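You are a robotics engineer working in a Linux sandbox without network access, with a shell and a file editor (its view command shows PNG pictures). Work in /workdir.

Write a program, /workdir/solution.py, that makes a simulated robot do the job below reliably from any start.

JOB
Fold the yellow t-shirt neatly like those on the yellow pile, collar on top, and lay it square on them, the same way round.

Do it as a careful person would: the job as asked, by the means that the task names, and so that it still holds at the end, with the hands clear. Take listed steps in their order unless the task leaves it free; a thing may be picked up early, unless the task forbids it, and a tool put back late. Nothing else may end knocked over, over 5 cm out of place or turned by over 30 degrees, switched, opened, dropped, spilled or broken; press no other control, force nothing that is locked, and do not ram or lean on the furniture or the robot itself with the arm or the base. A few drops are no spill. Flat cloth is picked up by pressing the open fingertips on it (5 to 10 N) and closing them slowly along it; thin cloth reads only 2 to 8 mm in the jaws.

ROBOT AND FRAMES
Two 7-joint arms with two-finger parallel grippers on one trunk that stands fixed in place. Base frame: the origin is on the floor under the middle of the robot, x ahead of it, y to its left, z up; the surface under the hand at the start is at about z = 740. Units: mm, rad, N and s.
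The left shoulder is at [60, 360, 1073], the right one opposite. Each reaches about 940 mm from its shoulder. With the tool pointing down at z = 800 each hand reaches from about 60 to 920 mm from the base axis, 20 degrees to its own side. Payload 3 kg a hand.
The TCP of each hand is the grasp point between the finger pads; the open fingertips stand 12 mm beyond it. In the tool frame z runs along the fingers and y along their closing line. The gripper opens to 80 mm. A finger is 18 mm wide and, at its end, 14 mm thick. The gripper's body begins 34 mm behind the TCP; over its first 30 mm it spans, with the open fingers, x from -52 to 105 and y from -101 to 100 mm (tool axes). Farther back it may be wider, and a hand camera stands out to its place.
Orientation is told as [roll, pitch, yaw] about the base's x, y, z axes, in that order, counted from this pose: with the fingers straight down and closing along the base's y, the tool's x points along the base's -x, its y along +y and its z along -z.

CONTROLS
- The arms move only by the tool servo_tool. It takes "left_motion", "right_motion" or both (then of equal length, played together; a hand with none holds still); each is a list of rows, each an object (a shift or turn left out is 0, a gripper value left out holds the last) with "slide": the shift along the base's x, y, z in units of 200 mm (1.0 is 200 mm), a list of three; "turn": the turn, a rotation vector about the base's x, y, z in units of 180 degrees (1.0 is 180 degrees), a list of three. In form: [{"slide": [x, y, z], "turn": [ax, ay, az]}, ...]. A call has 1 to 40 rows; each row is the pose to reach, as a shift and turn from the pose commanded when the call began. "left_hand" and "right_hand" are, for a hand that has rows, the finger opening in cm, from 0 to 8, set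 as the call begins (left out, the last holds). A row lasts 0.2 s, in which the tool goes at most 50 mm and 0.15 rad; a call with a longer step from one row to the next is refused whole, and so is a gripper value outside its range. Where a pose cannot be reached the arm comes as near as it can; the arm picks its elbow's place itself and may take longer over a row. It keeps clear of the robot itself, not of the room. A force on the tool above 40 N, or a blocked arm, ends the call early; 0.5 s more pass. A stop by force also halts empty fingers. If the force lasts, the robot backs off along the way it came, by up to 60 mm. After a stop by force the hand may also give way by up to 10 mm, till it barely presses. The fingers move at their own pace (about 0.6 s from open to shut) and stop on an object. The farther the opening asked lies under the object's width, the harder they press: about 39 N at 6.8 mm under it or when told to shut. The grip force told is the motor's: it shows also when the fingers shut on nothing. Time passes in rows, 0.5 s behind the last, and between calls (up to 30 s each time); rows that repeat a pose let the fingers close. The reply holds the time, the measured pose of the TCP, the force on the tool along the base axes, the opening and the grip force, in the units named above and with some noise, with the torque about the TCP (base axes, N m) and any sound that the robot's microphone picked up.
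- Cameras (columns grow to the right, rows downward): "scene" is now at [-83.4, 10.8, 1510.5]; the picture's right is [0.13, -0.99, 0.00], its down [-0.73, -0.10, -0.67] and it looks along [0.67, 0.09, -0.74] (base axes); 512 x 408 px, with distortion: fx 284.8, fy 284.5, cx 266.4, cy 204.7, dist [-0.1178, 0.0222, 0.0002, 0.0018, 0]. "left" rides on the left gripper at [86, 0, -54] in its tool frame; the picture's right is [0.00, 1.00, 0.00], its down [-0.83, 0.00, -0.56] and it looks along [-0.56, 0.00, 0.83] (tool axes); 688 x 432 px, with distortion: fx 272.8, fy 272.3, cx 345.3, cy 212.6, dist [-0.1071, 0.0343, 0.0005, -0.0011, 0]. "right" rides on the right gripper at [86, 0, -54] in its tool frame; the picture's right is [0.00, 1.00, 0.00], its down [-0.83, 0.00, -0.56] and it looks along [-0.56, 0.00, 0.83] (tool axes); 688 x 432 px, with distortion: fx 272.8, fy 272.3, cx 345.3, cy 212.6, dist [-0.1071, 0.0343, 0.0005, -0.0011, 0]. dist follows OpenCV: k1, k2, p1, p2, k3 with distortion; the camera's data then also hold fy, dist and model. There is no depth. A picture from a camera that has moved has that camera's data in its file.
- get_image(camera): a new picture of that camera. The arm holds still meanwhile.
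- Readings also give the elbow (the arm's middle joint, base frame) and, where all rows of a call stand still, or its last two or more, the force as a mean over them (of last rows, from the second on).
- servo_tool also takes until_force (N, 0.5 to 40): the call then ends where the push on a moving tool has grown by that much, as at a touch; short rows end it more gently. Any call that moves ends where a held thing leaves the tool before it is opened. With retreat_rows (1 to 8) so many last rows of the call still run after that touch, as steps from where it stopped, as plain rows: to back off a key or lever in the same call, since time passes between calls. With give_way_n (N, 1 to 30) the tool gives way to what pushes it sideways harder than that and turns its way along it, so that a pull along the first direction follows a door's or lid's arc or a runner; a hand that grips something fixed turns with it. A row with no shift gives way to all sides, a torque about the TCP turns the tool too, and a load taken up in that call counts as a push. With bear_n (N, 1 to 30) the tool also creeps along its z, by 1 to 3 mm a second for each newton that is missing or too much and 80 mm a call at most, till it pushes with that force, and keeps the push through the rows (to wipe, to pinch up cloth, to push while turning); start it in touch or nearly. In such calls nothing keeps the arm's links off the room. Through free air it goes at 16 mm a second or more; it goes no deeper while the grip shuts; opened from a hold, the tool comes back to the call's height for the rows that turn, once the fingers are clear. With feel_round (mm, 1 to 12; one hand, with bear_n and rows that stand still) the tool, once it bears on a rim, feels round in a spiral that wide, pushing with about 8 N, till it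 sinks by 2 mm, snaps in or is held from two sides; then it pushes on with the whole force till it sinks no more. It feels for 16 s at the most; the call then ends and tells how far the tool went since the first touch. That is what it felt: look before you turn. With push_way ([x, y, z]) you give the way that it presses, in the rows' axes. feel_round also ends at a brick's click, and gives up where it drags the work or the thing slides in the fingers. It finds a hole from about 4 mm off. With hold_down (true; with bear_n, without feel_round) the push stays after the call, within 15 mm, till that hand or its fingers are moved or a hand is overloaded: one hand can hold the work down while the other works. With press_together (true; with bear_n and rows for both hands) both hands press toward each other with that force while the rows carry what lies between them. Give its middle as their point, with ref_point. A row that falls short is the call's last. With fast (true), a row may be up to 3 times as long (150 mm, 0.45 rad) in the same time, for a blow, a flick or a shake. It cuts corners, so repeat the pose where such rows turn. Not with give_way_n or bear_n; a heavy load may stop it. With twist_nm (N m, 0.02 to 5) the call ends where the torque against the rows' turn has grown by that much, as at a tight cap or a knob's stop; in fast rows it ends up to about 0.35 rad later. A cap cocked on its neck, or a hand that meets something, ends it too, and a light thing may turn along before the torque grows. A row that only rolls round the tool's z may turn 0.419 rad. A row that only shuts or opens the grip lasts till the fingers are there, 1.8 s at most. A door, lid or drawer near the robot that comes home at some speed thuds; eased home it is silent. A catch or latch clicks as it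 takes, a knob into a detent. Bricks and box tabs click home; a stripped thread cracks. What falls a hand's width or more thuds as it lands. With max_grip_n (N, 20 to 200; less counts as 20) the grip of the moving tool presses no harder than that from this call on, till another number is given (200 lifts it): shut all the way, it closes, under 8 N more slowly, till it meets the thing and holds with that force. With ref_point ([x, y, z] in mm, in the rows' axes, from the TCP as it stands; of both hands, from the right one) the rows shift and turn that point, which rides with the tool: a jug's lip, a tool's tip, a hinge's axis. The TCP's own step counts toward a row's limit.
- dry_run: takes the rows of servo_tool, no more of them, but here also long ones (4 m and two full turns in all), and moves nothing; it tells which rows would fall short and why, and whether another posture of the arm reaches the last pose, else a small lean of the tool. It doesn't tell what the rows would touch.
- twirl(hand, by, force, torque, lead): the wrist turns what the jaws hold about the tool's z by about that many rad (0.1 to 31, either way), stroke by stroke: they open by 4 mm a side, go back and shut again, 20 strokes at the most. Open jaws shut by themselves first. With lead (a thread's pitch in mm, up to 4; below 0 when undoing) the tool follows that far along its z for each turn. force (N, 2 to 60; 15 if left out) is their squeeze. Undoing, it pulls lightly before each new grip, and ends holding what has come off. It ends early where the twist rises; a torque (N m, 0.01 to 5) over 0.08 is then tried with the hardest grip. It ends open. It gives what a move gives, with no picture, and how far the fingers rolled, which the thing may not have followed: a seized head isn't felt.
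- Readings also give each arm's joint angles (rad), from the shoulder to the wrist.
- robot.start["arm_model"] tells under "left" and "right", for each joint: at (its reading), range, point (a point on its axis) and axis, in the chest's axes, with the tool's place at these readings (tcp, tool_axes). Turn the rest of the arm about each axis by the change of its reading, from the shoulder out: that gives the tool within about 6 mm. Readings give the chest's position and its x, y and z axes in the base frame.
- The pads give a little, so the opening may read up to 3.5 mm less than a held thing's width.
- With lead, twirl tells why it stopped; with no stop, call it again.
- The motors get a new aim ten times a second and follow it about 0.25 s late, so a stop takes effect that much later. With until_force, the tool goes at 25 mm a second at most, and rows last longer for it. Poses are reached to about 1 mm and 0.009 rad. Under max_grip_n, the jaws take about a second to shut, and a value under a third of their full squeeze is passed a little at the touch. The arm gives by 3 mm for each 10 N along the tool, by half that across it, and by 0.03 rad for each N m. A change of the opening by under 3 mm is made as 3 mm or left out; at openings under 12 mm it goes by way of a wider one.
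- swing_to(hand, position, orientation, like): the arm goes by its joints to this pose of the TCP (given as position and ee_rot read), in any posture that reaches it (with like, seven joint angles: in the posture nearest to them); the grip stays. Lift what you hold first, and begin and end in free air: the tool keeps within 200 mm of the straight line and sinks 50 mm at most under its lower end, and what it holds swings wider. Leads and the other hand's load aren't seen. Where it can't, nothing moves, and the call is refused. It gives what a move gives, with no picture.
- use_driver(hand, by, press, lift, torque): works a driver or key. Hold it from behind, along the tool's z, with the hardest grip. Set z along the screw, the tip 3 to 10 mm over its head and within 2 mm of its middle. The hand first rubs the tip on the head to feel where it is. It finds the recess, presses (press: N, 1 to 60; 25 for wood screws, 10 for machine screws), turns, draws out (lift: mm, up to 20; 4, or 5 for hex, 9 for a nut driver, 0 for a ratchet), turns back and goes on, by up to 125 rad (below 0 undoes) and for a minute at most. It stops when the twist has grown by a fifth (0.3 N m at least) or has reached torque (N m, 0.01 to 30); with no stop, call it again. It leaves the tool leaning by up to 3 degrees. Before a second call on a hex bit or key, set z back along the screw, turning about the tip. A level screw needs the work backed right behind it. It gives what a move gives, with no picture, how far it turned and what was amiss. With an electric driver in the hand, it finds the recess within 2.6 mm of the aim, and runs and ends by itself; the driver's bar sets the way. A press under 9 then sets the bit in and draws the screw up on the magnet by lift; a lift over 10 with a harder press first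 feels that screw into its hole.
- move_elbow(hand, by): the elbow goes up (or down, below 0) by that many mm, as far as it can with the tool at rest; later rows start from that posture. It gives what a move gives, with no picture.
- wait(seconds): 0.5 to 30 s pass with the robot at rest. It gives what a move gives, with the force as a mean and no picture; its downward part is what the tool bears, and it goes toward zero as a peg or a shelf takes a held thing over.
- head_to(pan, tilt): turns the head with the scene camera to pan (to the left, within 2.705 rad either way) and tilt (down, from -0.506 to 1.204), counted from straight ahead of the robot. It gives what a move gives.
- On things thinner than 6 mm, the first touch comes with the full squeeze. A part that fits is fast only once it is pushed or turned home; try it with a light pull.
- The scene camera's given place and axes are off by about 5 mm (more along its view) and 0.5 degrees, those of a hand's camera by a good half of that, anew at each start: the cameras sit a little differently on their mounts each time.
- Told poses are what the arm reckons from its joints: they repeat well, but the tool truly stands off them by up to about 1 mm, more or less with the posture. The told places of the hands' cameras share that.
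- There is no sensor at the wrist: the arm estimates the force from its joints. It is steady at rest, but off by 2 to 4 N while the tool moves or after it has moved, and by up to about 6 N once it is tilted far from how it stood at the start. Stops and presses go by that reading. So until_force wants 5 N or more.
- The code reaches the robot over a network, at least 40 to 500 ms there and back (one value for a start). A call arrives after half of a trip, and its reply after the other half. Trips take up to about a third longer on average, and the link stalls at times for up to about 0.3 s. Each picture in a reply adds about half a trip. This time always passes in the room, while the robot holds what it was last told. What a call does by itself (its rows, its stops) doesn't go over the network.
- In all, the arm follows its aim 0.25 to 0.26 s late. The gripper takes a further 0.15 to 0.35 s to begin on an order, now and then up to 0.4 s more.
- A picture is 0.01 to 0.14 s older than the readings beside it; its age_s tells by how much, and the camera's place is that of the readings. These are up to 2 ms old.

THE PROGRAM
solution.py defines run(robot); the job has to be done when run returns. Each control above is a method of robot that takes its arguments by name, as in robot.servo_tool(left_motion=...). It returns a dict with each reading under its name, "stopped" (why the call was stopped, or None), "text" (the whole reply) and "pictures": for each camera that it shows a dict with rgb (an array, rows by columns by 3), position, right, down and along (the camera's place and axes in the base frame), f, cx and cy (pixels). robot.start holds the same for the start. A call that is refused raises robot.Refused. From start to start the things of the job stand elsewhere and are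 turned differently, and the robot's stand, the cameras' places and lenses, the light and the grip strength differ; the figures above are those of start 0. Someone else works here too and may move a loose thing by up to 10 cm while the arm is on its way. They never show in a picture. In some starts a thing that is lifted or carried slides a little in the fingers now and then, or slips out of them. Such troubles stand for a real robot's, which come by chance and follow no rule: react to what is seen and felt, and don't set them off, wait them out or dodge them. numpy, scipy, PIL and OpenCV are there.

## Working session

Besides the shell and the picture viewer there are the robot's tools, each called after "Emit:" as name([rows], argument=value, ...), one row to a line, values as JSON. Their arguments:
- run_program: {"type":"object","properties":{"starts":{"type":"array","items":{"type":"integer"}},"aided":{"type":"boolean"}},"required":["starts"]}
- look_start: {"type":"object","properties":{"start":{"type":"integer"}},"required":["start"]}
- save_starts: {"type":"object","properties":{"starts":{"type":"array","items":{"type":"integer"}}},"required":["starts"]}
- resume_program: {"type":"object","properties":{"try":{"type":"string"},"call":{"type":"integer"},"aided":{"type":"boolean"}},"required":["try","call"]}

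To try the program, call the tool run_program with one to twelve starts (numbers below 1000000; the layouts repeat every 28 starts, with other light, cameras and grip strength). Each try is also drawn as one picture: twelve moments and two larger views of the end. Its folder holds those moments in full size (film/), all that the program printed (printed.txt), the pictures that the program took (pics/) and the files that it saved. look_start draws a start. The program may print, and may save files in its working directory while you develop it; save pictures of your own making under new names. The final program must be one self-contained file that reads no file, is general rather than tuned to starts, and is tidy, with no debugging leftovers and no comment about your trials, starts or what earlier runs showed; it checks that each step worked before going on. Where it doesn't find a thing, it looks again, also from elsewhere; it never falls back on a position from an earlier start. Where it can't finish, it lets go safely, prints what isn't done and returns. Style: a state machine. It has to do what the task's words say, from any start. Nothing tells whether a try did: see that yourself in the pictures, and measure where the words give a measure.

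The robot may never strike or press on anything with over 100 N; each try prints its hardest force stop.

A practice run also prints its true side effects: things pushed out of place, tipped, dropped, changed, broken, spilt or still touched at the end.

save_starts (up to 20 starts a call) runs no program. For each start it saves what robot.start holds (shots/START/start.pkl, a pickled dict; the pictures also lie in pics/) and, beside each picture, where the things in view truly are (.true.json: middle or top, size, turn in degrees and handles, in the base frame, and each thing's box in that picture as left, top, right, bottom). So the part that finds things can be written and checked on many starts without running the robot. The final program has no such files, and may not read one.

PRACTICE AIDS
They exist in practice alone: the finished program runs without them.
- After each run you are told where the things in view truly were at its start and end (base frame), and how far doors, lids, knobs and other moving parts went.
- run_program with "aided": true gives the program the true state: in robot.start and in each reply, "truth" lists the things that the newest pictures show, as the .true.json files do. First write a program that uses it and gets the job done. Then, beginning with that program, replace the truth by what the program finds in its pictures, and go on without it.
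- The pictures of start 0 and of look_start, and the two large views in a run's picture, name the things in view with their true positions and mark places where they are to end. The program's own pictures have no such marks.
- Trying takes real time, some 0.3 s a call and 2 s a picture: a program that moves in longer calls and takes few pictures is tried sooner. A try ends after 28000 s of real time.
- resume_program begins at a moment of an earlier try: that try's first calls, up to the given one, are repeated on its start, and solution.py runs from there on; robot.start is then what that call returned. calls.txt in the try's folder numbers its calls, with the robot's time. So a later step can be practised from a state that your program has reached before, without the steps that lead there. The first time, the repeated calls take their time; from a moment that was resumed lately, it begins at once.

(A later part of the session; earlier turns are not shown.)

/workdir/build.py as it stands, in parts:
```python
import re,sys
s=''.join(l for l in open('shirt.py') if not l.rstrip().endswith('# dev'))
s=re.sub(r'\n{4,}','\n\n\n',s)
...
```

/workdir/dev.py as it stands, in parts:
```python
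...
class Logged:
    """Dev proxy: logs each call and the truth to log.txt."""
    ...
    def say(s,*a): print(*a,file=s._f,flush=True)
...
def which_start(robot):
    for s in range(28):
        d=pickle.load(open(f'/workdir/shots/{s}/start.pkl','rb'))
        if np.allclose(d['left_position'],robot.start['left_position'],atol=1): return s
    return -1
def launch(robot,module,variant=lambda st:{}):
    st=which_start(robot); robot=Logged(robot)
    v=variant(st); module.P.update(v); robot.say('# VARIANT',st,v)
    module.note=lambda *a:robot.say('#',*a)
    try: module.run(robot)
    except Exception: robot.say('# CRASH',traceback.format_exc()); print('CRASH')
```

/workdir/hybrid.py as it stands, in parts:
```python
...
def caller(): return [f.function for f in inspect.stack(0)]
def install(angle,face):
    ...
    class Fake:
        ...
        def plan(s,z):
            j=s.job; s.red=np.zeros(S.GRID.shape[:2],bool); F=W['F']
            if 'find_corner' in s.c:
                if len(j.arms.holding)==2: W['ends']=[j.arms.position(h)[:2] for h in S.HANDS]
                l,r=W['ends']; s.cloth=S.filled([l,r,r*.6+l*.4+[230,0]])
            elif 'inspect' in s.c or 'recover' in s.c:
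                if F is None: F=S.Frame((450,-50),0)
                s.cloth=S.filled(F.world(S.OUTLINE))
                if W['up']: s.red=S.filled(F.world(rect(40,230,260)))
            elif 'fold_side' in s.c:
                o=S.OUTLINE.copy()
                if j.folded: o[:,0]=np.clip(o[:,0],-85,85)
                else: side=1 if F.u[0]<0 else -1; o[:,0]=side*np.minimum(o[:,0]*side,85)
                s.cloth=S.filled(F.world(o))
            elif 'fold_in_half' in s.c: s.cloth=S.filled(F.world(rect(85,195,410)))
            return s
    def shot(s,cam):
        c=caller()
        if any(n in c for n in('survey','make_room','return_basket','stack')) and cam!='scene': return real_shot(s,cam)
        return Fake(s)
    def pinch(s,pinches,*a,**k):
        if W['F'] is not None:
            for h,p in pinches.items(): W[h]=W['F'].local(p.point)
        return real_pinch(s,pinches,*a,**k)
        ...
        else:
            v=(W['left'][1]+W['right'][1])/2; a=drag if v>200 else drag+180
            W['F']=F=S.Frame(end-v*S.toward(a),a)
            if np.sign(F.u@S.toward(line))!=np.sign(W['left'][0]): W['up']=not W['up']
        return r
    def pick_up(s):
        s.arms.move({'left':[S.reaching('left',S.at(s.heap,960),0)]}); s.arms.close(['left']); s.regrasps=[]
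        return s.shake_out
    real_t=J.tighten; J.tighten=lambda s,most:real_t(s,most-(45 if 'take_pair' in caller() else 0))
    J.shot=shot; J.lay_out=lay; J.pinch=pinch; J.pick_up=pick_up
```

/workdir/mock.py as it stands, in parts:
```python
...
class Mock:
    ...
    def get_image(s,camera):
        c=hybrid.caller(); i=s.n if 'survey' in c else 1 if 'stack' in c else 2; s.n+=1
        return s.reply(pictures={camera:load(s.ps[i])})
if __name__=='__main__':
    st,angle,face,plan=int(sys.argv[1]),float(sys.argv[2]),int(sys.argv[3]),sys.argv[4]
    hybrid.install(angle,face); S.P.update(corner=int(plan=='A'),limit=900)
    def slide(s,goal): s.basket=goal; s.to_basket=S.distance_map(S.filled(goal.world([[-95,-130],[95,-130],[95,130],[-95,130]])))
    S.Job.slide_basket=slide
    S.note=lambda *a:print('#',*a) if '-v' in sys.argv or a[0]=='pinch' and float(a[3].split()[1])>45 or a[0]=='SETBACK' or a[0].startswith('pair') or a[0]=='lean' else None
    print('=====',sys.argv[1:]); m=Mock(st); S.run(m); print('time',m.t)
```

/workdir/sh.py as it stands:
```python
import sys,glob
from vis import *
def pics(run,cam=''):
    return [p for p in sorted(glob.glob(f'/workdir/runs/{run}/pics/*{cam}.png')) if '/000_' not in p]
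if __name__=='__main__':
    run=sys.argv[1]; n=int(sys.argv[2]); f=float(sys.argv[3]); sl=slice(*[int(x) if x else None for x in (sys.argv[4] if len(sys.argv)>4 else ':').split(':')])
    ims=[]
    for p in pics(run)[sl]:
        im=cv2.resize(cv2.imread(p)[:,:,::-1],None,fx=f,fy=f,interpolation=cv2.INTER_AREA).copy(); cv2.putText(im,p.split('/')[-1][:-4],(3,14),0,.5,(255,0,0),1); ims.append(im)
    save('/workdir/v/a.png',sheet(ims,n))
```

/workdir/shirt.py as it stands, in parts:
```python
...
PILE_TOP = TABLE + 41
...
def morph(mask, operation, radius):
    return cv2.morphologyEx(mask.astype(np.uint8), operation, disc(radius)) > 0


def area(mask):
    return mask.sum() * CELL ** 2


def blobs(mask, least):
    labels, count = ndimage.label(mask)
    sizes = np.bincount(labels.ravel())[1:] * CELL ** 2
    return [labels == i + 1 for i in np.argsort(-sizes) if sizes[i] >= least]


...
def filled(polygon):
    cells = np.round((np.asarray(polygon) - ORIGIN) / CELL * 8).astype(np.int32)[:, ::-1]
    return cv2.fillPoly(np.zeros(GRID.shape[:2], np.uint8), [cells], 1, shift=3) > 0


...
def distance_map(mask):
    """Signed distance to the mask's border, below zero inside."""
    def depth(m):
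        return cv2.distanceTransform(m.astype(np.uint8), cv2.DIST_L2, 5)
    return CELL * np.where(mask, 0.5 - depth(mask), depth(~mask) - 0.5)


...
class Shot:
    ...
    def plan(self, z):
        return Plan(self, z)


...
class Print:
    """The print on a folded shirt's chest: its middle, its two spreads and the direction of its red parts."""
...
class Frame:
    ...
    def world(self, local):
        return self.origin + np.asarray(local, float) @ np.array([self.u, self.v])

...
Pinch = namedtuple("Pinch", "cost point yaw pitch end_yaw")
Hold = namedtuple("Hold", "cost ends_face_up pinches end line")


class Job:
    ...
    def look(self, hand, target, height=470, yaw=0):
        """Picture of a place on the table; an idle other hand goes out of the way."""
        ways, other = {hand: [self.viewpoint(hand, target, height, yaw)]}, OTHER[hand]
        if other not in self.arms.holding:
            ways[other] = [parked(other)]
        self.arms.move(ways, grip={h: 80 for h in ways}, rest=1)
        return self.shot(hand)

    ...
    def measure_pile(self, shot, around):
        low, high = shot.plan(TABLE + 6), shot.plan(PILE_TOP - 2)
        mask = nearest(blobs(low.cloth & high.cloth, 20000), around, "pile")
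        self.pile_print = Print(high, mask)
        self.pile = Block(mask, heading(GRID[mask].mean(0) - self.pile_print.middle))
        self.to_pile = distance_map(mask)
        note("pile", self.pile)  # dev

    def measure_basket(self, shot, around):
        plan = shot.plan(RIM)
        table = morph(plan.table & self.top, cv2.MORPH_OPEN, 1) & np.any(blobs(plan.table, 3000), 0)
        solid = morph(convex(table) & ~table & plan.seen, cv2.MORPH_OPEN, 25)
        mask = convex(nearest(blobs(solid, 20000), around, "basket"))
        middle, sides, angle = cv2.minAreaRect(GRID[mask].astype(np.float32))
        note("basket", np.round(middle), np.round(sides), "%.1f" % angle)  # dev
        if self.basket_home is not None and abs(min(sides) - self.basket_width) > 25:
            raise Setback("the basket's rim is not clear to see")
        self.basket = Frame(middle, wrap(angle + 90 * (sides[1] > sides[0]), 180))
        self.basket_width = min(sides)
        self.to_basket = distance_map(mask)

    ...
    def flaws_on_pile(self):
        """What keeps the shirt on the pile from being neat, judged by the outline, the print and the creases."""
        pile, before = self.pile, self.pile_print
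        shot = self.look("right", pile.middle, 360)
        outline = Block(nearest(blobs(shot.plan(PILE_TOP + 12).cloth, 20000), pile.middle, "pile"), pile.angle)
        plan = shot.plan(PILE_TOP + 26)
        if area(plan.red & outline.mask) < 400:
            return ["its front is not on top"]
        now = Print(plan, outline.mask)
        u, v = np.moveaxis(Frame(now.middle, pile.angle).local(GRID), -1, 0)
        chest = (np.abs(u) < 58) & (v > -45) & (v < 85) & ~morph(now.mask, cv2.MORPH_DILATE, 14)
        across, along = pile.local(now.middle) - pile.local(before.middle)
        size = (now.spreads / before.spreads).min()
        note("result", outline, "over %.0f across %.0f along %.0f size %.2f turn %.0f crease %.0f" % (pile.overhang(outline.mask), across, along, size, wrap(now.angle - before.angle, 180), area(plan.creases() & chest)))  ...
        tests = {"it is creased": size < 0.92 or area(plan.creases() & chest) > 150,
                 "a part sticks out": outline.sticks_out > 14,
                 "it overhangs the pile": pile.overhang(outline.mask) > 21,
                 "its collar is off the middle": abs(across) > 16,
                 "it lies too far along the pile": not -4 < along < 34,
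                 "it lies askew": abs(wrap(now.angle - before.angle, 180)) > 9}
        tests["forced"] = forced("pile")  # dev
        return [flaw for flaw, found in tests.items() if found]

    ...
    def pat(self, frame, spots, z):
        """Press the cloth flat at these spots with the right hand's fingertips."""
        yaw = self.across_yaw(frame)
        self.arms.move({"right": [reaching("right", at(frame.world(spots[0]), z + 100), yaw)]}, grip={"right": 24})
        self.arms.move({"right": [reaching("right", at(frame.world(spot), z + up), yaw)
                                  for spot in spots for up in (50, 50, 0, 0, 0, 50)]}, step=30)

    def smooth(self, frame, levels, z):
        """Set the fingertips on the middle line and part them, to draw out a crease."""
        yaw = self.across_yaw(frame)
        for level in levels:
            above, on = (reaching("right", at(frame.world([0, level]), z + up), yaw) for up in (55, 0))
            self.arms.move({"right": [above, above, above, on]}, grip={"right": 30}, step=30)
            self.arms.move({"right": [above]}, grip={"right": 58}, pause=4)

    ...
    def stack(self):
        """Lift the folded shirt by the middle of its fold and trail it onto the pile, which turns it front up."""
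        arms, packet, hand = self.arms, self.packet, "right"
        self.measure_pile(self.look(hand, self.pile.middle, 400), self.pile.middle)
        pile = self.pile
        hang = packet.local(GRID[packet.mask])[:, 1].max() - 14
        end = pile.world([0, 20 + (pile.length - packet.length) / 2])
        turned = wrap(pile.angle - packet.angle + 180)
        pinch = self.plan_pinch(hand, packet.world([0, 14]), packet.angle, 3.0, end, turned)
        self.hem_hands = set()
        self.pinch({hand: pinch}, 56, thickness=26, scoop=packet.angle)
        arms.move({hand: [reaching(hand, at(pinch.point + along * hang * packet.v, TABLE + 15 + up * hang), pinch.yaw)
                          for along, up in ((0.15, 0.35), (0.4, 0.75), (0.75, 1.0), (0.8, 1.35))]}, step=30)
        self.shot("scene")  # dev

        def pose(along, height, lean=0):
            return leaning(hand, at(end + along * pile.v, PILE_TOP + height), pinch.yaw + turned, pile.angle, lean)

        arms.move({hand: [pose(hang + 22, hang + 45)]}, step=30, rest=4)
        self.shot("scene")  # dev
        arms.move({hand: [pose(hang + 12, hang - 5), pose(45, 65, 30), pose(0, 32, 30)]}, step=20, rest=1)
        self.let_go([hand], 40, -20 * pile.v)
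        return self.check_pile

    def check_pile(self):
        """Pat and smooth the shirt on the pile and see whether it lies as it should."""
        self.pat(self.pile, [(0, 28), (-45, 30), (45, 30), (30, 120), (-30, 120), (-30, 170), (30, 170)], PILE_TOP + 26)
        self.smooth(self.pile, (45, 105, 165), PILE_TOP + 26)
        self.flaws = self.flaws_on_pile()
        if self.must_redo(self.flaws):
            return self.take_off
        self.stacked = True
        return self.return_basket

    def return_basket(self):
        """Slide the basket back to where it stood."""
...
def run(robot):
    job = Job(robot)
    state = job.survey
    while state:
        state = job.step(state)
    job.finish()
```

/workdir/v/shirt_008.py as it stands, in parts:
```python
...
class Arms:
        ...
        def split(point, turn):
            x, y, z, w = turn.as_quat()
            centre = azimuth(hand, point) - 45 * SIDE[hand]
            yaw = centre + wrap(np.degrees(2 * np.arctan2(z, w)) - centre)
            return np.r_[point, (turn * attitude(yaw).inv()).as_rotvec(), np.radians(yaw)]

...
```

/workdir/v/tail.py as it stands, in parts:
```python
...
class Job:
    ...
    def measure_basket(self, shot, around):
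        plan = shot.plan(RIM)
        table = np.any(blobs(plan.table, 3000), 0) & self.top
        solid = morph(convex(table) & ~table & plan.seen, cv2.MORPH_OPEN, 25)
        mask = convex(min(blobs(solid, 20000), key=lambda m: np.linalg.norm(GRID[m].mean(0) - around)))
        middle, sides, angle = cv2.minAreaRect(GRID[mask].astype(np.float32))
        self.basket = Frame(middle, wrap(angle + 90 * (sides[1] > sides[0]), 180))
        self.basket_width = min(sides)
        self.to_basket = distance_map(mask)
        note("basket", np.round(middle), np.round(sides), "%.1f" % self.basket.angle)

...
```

```bash
cd /workdir && python - <<'E'
s=open('shirt.py').read()
def rep(a,b,n=1):
    global s
    assert s.count(a)==n,(a,s.count(a))
    s=s.replace(a,b)
rep("        table = morph(plan.table & self.top, cv2.MORPH_OPEN, 1) & np.any(blobs(plan.table, 3000), 0)\n","        table = np.any(blobs(plan.table, 3000), 0) & self.top\n")
rep('''    def measure_basket(self, shot, around):''','''    def find_pile(self):
        """Measure the pile anew, from right above it."""
        for _ in range(3):
            around = self.pile.middle
            self.measure_pile(self.look("right", around, 400 + 30 * (self.setbacks % 3)), around)
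            if np.linalg.norm(self.pile.middle - around) < 15:
                break

    def measure_basket(self, shot, around):''')
rep('''        self.measure_pile(self.look(hand, self.pile.middle, 400), self.pile.middle)
''','''        self.find_pile()
''')
rep('''        if area(plan.red & outline.mask) < 400:
            return ["its front is not on top"]
        now = Print(plan, outline.mask)
''','''        if area(plan.print & outline.mask) < 0.6 * area(before.mask) or area(plan.red & outline.mask) < 400:
            return [CRUMPLED]
        now = Print(plan, outline.mask)
''')
rep('''        self.pat(self.pile, [(0, 28), (-45, 30), (45, 30), (30, 120), (-30, 120), (-30, 170), (30, 170)], PILE_TOP + 26)
        self.smooth(self.pile, (45, 105, 165), PILE_TOP + 26)
        self.flaws = self.flaws_on_pile()
''','''        self.flaws = self.flaws_on_pile()
        if CRUMPLED not in self.flaws:
            spots = [(0, 28), (-45, 30), (45, 30), (30, 120), (-30, 120), (-30, 170), (30, 170)]
            self.pat(self.pile, spots, PILE_TOP + 26)
            self.smooth(self.pile, (45, 105, 165), PILE_TOP + 26)
            self.flaws = self.flaws_on_pile()
''')
rep('''Hold = namedtuple("Hold", "cost ends_face_up pinches end line")
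''','''Hold = namedtuple("Hold", "cost ends_face_up pinches end line")
CRUMPLED = "it is crumpled"
''')
open('shirt.py','w').write(s)

h=open('hybrid.py').read()
h=h.replace("'recover' in s.c","'search' in s.c").replace("elif 'fold_side' in s.c:","elif 'check_side' in s.c:").replace("if j.folded: o[:,0]=np.clip(o[:,0],-85,85)","e=65+26*(o[:,1]-10)/325\n                if len(j.folds)==2: o[:,0]=np.clip(o[:,0],-e,e)").replace("np.minimum(o[:,0]*side,85)","np.minimum(o[:,0]*side,e)").replace("elif 'fold_in_half' in s.c","elif 'check_packet' in s.c").replace("'take_pair' in caller()","'take_and_lay' in caller()").replace("'return_basket','stack')","'return_basket','stack','flaws_on_pile')").replace("s.regrasps=[]\n","s.regrasps=[]; s.lifted=True\n")
h=h.replace("if W['F'] is not None:\n            for h,p","if 'lift' in caller(): W['F']=None\n        if W['F'] is not None:\n            for h,p")
open('hybrid.py','w').write(h)
m=open('mock.py').read()
m=m.replace("1 if 'stack' in c else 2","1 if 'stack' in c or 'flaws_on_pile' in c else 2")
m=m[:m.index("if __name__")]+'''if __name__=='__main__':
    st,angle,face=int(sys.argv[1]),float(sys.argv[2]),int(sys.argv[3])
    hybrid.install(angle,face); F={x for x in sys.argv[4:]}
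    def forced(n):
        if n in F: F.discard(n); return True
        return False
    S.forced=forced
    def slide(s,goal): s.basket=goal; s.basket_away=True; s.to_basket=S.distance_map(S.filled(goal.world([[-95,-130],[95,-130],[95,130],[-95,130]])))
    S.Job.slide_basket=slide
    S.note=lambda *a:print('#',*a) if '-v' in sys.argv or a[0]=='pinch' and float(a[3].split()[1])>45 or a[0] in('SETBACK','holds') or a[0].startswith('close') else None
    print('=====',sys.argv[1:]); m=Mock(st); S.run(m); print('time',m.t)
'''
open('mock.py','w').write(m)
d=open('dev.py').read()
d=d[:d.index('def launch')]+'''def launch(robot,module,variant=lambda st:{}):
    st=which_start(robot); robot=Logged(robot)
    v=dict(variant(st)); robot.say('# VARIANT',st,v); F=set(v.pop('force',()))
    for k,x in v.items(): setattr(module,k,x)
    def forced(n):
        if n in F: F.discard(n); return True
        return False
    module.forced=forced
    module.note=lambda *a:robot.say('#',*a)
    try: module.run(robot)
    except Exception: robot.say('# CRASH',traceback.format_exc()); print('CRASH')
'''
open('dev.py','w').write(d)
E
timeout 500 python mock.py 0 0 0 -v 2>&1 | cut -c1-220
```

```text
===== ['0', '0', '0', '-v']
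# STATE survey
# pile Block(741,-591 a26.9 173x212 out1 fill0.94)
# basket [703. 162.] [264. 192.] 18.4
# near 414.0 left 514.0 heap [709. 161.]
# STATE pick_up
# STATE shake_out
# regrasp 1 right length 227
# STATE shake_out
# STATE make_room
# basket [703. 162.] [264. 192.] 18.4
# STATE shake_out
# regrasp 2 left length 417
# STATE shake_out
# regrasp 3 right length 417
# STATE shake_out
# regrasp 4 left length 417
# STATE find_corner
# hem hand right apex at -0.17
# corner edge 57 [654. -82.]
# pinch left [622. -96.] cost 0 yaw -147 pitch -2 end -147
# span 229 -> 340
# STATE inspect
# inspect 1536 up 0 Spread(464,-50 a-0.0 ov1.00 top-0 hem [-143.   13.] [142.  13.] cuff [-223.  314.] [223. 314.] area 138)
# STATE take_shoulders
# holds [(34, True)] line 90
# holds [(57, False)] line 170
# pinch left [824.  94.] cost 31 yaw -75 pitch -18 end 5
# pinch right [ 825. -193.] cost 26 yaw 90 pitch -2 end 170
# span 278 -> 325
# STATE inspect
# inspect 1638 up 0 Spread(643,-274 a90.1 ov1.00 top-0 hem [-142.   13.] [143.  13.] cuff [-211.  321.] [223. 314.] area 138)
# STATE take_shoulders
# holds [(44, True), (6, False)] line 90
# pinch right [499.  87.] cost 3 yaw 0 pitch -2 end 90
# pinch left [786.  87.] cost 3 yaw -180 pitch -2 end -90
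# span 260 -> 325
# STATE inspect
# inspect 1632 up 0 Spread(846,-49 a-179.8 ov1.00 top-0 hem [-142.   13.] [143.  12.] cuff [-223.  315.] [223. 313.] area 138)
# STATE take_hem
# holds [(81, False)] line 170
# pinch left [833.  93.] cost 34 yaw -60 pitch -18 end 20
# pinch right [ 833. -191.] cost 47 yaw 120 pitch 10 end 200
# span 275 -> 295
# STATE inspect
# inspect 1666 up 0 Spread(680,56 a-90.0 ov1.00 top-0 hem [-143.   13.] [142.  13.] cuff [-223.  314.] [223. 314.] area 138)
# STATE fold_side
# side 1 [[141.0, 13.0], [222.0, 315.0]] [65. 91.]
# pinch left [539.  43.] cost 2 yaw -90 pitch -2 end -90
# pinch right [ 458. -258.] cost 2 yaw -90 pitch -2 end -90
# lean left 20
# lean right 32
   UNREACH ['move', 'let_go', 'fold_side'] left 719 [715.  27. 892.] [-20.   2. -90.]
# STATE check_side
# edges [156, 152, 240, 160, 66, 80, 90, 94] error [0. 0.]
# FLAWS []
# STATE fold_side
# side -1 [[-143.0, 13.0], [-207.0, 323.0]] [ 75. 107.]
# pinch left [823.  43.] cost 82 yaw -60 pitch -18 end -60
# pinch right [ 887. -267.] cost 124 yaw 135 pitch 30 end 135
# lean left 35
# lean right 35
# STATE check_side
# edges [66, 80, 90, 94, 66, 80, 90, 94] error [0. 0.]
# strip Block(680,-148 a-90.0 166x410 out11 fill0.96)
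# FLAWS []
# STATE fold_in_half
# pinch right [680.  41.] cost 3 yaw 180 pitch -2 end 180
# lean right 35
# STATE check_packet
# packet Block(681,-247 a-90.0 172x216 out-1 fill1.00)
# FLAWS []
# STATE stack
# pile Block(741,-591 a26.9 173x212 out1 fill0.94)
# pinch right [ 681. -153.] cost 3 yaw 180 pitch -2 end 117
# STATE check_pile
# result Block(738,-591 a27.0 167x205 out1 fill0.94) over -1 across -2 along -2 size 0.92 turn 0 crease 0
# result Block(738,-591 a27.0 167x205 out1 fill0.94) over -1 across -2 along -2 size 0.92 turn 0 crease 0
Not neat: it is creased.
# FLAWS ['it is creased']
# STATE take_off
# pinch right [ 769. -577.] cost 2 yaw 27 pitch -2 end 27
# STATE shake_out
# regrasp 1 left length 227
# STATE shake_out
# regrasp 2 right length 417
# STATE shake_out
# regrasp 3 left length 417
# STATE shake_out
# regrasp 4 right length 417
# STATE find_corner
# hem hand left apex at -0.17
# corner edge 46 [634. -96.]
# pinch right [619. -63.] cost 0 yaw 133 pitch -2 end 133
# span 265 -> 340
# STATE inspect
# inspect 1536 up 0 Spread(464,-50 a-0.0 ov1.00 top-0 hem [-143.   13.] [142.  13.] cuff [-223.  314.] [223. 314.] area 138)
# STATE take_shoulders
# holds [(34, True)] line 90
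# holds [(57, False)] line 170
# pinch left [824.  94.] cost 31 yaw -75 pitch -18 end 5
# pinch right [ 825. -193.] cost 26 yaw 90 pitch -2 end 170
# span 278 -> 325
# STATE inspect
# inspect 1638 up 0 Spread(643,-274 a90.1 ov1.00 top-0 hem [-142.   13.] [143.  13.] cuff [-211.  321.] [223. 314.] area 138)
# STATE take_shoulders
# holds [(44, True), (6, False)] line 90
# pinch right [499.  87.] cost 3 yaw 0 pitch -2 end 90
# pinch left [786.  87.] cost 3 yaw -180 pitch -2 end -90
# span 260 -> 325
# STATE inspect
# inspect 1632 up 0 Spread(846,-49 a-179.8 ov1.00 top-0 hem [-142.   13.] [143.  12.] cuff [-223.  315.] [223. 313.] area 138)
# STATE take_hem
# holds [(81, False)] line 170
# pinch left [833.  93.] cost 34 yaw -60 pitch -18 end 20
# pinch right [ 833. -191.] cost 47 yaw 120 pitch 10 end 200
# span 275 -> 295
# STATE inspect
# inspect 1666 up 0 Spread(680,56 a-90.0 ov1.00 top-0 hem [-143.   13.] [142.  13.] cuff [-223.  314.] [223. 314.] area 138)
# STATE fold_side
# side 1 [[141.0, 13.0], [222.0, 315.0]] [65. 91.]
# pinch left [539.  43.] cost 2 yaw -90 pitch -2 end -90
# pinch right [ 458. -258.] cost 2 yaw -90 pitch -2 end -90
# lean left 20
# lean right 32
   UNREACH ['move', 'let_go', 'fold_side'] left 719 [715.  27. 892.] [-20.   2. -90.]
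# STATE check_side
# edges [156, 152, 240, 160, 66, 80, 90, 94] error [0. 0.]
# FLAWS []
# STATE fold_side
# side -1 [[-143.0, 13.0], [-207.0, 323.0]] [ 75. 107.]
# pinch left [823.  43.] cost 82 yaw -60 pitch -18 end -60
# pinch right [ 887. -267.] cost 124 yaw 135 pitch 30 end 135
# lean left 35
# lean right 35
# STATE check_side
# edges [66, 80, 90, 94, 66, 80, 90, 94] error [0. 0.]
# strip Block(680,-148 a-90.0 166x410 out11 fill0.96)
# FLAWS []
# STATE fold_in_half
# pinch right [680.  41.] cost 3 yaw 180 pitch -2 end 180
# lean right 35
# STATE check_packet
# packet Block(681,-247 a-90.0 172x216 out-1 fill1.00)
# FLAWS []
# STATE stack
# pile Block(741,-591 a26.9 173x212 out1 fill0.94)
# pinch right [ 681. -153.] cost 3 yaw 180 pitch -2 end 117
# STATE check_pile
# result Block(738,-591 a27.0 167x205 out1 fill0.94) over -1 across -2 along -2 size 0.92 turn 0 crease 0
# result Block(738,-591 a27.0 167x205 out1 fill0.94) over -1 across -2 along -2 size 0.92 turn 0 crease 0
Not neat: it is creased.
# FLAWS ['it is creased']
# STATE take_off
# pinch right [ 769. -577.] cost 2 yaw 27 pitch -2 end 27
# STATE shake_out
# regrasp 1 left length 227
# STATE shake_out
# regrasp 2 right length 417
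# STATE shake_out
# regrasp 3 left length 417
# STATE shake_out
# regrasp 4 right length 417
# STATE find_corner
# hem hand left apex at -0.17
# corner edge 46 [634. -96.]
# pinch right [619. -63.] cost 0 yaw 133 pitch -2 end 133
# span 265 -> 340
# STATE inspect
# inspect 1536 up 0 Spread(464,-50 a-0.0 ov1.00 top-0 hem [-143.   13.] [142.  13.] cuff [-223.  314.] [223. 314.] area 138)
# STATE take_shoulders
# holds [(34, True)] line 90
# holds [(57, False)] line 170
# pinch left [824.  94.] cost 31 yaw -75 pitch -18 end 5
# pinch right [ 825. -193.] cost 26 yaw 90 pitch -2 end 170
# span 278 -> 325
# STATE inspect
# inspect 1638 up 0 Spread(643,-274 a90.1 ov1.00 top-0 hem [-142.   13.] [143.  13.] cuff [-211.  321.] [223. 314.] area 138)
# STATE take_shoulders
# holds [(44, True), (6, False)] line 90
# pinch right [499.  87.] cost 3 yaw 0 pitch -2 end 90
# pinch left [786.  87.] cost 3 yaw -180 pitch -2 end -90
# span 260 -> 325
# STATE inspect
# inspect 1632 up 0 Spread(846,-49 a-179.8 ov1.00 top-0 hem [-142.   13.] [143.  12.] cuff [-223.  315.] [223. 313.] area 138)
# STATE take_hem
# holds [(81, False)] line 170
# pinch left [833.  93.] cost 34 yaw -60 pitch -18 end 20
# pinch right [ 833. -191.] cost 47 yaw 120 pitch 10 end 200
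# span 275 -> 295
# STATE inspect
# inspect 1666 up 0 Spread(680,56 a-90.0 ov1.00 top-0 hem [-143.   13.] [142.  13.] cuff [-223.  314.] [223. 314.] area 138)
# STATE fold_side
# side 1 [[141.0, 13.0], [222.0, 315.0]] [65. 91.]
# pinch left [539.  43.] cost 2 yaw -90 pitch -2 end -90
# pinch right [ 458. -258.] cost 2 yaw -90 pitch -2 end -90
# lean left 20
# lean right 32
   UNREACH ['move', 'let_go', 'fold_side'] left 719 [715.  27. 892.] [-20.   2. -90.]
# STATE check_side
# edges [156, 152, 240, 160, 66, 80, 90, 94] error [0. 0.]
# FLAWS []
# STATE fold_side
# side -1 [[-143.0, 13.0], [-207.0, 323.0]] [ 75. 107.]
# pinch left [823.  43.] cost 82 yaw -60 pitch -18 end -60
# pinch right [ 887. -267.] cost 124 yaw 135 pitch 30 end 135
# lean left 35
# lean right 35
# STATE check_side
# edges [66, 80, 90, 94, 66, 80, 90, 94] error [0. 0.]
# strip Block(680,-148 a-90.0 166x410 out11 fill0.96)
# FLAWS []
# STATE fold_in_half
# pinch right [680.  41.] cost 3 yaw 180 pitch -2 end 180
# lean right 35
# STATE check_packet
# packet Block(681,-247 a-90.0 172x216 out-1 fill1.00)
# FLAWS []
# STATE stack
# pile Block(741,-591 a26.9 173x212 out1 fill0.94)
# pinch right [ 681. -153.] cost 3 yaw 180 pitch -2 end 117
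# STATE check_pile
# result Block(738,-591 a27.0 167x205 out1 fill0.94) over -1 across -2 along -2 size 0.92 turn 0 crease 0
# result Block(738,-591 a27.0 167x205 out1 fill0.94) over -1 across -2 along -2 size 0.92 turn 0 crease 0
Not neat: it is creased.
# FLAWS ['it is creased']
# STATE take_off
# pinch right [ 769. -577.] cost 2 yaw 27 pitch -2 end 27
# STATE shake_out
# regrasp 1 left length 227
# STATE shake_out
# regrasp 2 right length 417
# STATE shake_out
# regrasp 3 left length 417
# STATE shake_out
# regrasp 4 right length 417
# STATE find_corner
# hem hand left apex at -0.17
# corner edge 46 [634. -96.]
# pinch right [619. -63.] cost 0 yaw 133 pitch -2 end 133
# span 265 -> 340
# STATE inspect
# inspect 1536 up 0 Spread(464,-50 a-0.0 ov1.00 top-0 hem [-143.   13.] [142.  13.] cuff [-223.  314.] [223. 314.] area 138)
# STATE take_shoulders
# holds [(34, True)] line 90
# holds [(57, False)] line 170
# pinch left [824.  94.] cost 31 yaw -75 pitch -18 end 5
# pinch right [ 825. -193.] cost 26 yaw 90 pitch -2 end 170
# span 278 -> 325
# STATE inspect
# inspect 1638 up 0 Spread(643,-274 a90.1 ov1.00 top-0 hem [-142.   13.] [143.  13.] cuff [-211.  321.] [223. 314.] area 138)
# STATE take_shoulders
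# holds [(44, True), (6, False)] line 90
# pinch right [499.  87.] cost 3 yaw 0 pitch -2 end 90
# pinch left [786.  87.] cost 3 yaw -180 pitch -2 end -90
# span 260 -> 325
# STATE inspect
# inspect 1632 up 0 Spread(846,-49 a-179.8 ov1.00 top-0 hem [-142.   13.] [143.  12.] cuff [-223.  315.] [223. 313.] area 138)
# STATE take_hem
# holds [(81, False)] line 170
# pinch left [833.  93.] cost 34 yaw -60 pitch -18 end 20
# pinch right [ 833. -191.] cost 47 yaw 120 pitch 10 end 200
# span 275 -> 295
# STATE inspect
# inspect 1666 up 0 Spread(680,56 a-90.0 ov1.00 top-0 hem [-143.   13.] [142.  13.] cuff [-223.  314.] [223. 314.] area 138)
# STATE fold_side
# side 1 [[141.0, 13.0], [222.0, 315.0]] [65. 91.]
# pinch left [539.  43.] cost 2 yaw -90 pitch -2 end -90
# pinch right [ 458. -258.] cost 2 yaw -90 pitch -2 end -90
# lean left 20
# lean right 32
   UNREACH ['move', 'let_go', 'fold_side'] left 719 [715.  27. 892.] [-20.   2. -90.]
# STATE check_side
# edges [156, 152, 240, 160, 66, 80, 90, 94] error [0. 0.]
# FLAWS []
# STATE fold_side
# side -1 [[-143.0, 13.0], [-207.0, 323.0]] [ 75. 107.]
# pinch left [823.  43.] cost 82 yaw -60 pitch -18 end -60
# pinch right [ 887. -267.] cost 124 yaw 135 pitch 30 end 135
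# lean left 35
# lean right 35
# STATE check_side
# edges [66, 80, 90, 94, 66, 80, 90, 94] error [0. 0.]
# strip Block(680,-148 a-90.0 166x410 out11 fill0.96)
# FLAWS []
# STATE fold_in_half
# pinch right [680.  41.] cost 3 yaw 180 pitch -2 end 180
# lean right 35
# STATE check_packet
# packet Block(681,-247 a-90.0 172x216 out-1 fill1.00)
# FLAWS []
# STATE stack
# pile Block(741,-591 a26.9 173x212 out1 fill0.94)
# pinch right [ 681. -153.] cost 3 yaw 180 pitch -2 end 117
# STATE check_pile
# result Block(738,-591 a27.0 167x205 out1 fill0.94) over -1 across -2 along -2 size 0.92 turn 0 crease 0
# result Block(738,-591 a27.0 167x205 out1 fill0.94) over -1 across -2 along -2 size 0.92 turn 0 crease 0
Not neat: it is creased.
# FLAWS ['it is creased']
# STATE return_basket
# basket [703. 162.] [264. 192.] 18.4
Not done: the shirt lies on the pile, but it is creased.
time 1323.0999999999992
```

```bash
cd /workdir; ls; cat solution.py; cat dev.py; wc -l shirt.py
```

```text
__pycache__
brief.py
build.py
chk.py
dev.py
dview.py
elb.py
final.py
fit2.py
fit3.py
fit_dev.py
folds.py
hybrid.py
kin.py
lay.py
lib0.py
mock.py
pad.py
part1.py
part2.py
perr.py
pics
pilev.py
pilev2.py
res.py
runs
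seq.py
sh.py
shirt.py
shirt_011.py
shirt_014.py
shirt_015.py
shots
show.sh
sidecal.py
solution.py
start0
sv.py
sw.py
t1.py
v
vis.py
import sys
sys.path.insert(0,'/workdir')
import shirt,dev
C1=dict(corner=0,fold_hem=60,fold_cuff=90); C2=dict(corner=0,fold_hem=50,fold_cuff=88,half_lean=0,half_drop=42,carry_lean=30)
K1=dict(corner=1,fold_hem=60,fold_cuff=90); K2=dict(corner=1,fold_hem=70,fold_cuff=92,half_lean=50,half_drop=68,carry_lean=30)
V={2:C1,12:C1,16:C1,4:C2,18:C2,1:C2,5:K1,22:K1,9:K1,13:K2,7:K2,19:K2}
def run(robot):
    dev.launch(robot,shirt,lambda st:dict(V[st],limit=385,stop='return_basket'))
import json,time,pickle,traceback
import numpy as np
class Logged:
    """Dev proxy: logs each call and the truth to log.txt."""
    def __init__(s,robot):
        s._r=robot; s.start=robot.start; s.Refused=robot.Refused; s._f=open('log.txt','w'); s._n=0; s._t=time.time(); s.last=robot.start; s._p=0
    def say(s,*a): print(*a,file=s._f,flush=True)
    def __getattr__(s,name):
        def call(**kw):
            r=getattr(s._r,name)(**kw); s._n+=1
            if 'left_position' in r: s.last=r
            L=s.last; f=lambda v:'('+','.join('%.0f'%x for x in v)+')'
            ex=' '.join(f'{k}={v}' for k,v in kw.items() if not k.endswith('motion'))
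            s.say(f"[{s._n}] t={L['time']:.1f} real={time.time()-s._t:.0f} {name if name!='servo_tool' else ''} {ex} "+' '.join(f"{h[0].upper()}{f(L[h+'_position'])} g{L[h+'_finger_gap']} F{f(L[h+'_wrist_force'])}" for h in('left','right'))+' E '+' '.join(f(L[h+'_elbow']) for h in('left','right'))+' Q '+' '.join(','.join('%.2f'%x for x in L[h+'_joint angles']) for h in('left','right'))+(f" STOP {r['stopped']}" if r.get('stopped') else '')+(' SHORT '+r['text'][:300].replace('\n',' ') if 'short' in r.get('text','') else ''))
            if name=='get_image':
                s.say('  PIC',s._p,kw['camera'],json.dumps(r.get('truth',[]))); s._p+=1
            return r
        return call
def which_start(robot):
    for s in range(28):
        d=pickle.load(open(f'/workdir/shots/{s}/start.pkl','rb'))
        if np.allclose(d['left_position'],robot.start['left_position'],atol=1): return s
    return -1
def launch(robot,module,variant=lambda st:{}):
    st=which_start(robot); robot=Logged(robot)
    v=dict(variant(st)); robot.say('# VARIANT',st,v); F=set(v.pop('force',()))
    for k,x in v.items(): setattr(module,k,x)
    def forced(n):
        if n in F: F.discard(n); return True
        return False
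    module.forced=forced
    module.note=lambda *a:robot.say('#',*a)
    try: module.run(robot)
    except Exception: robot.say('# CRASH',traceback.format_exc()); print('CRASH')
1393 shirt.py
```

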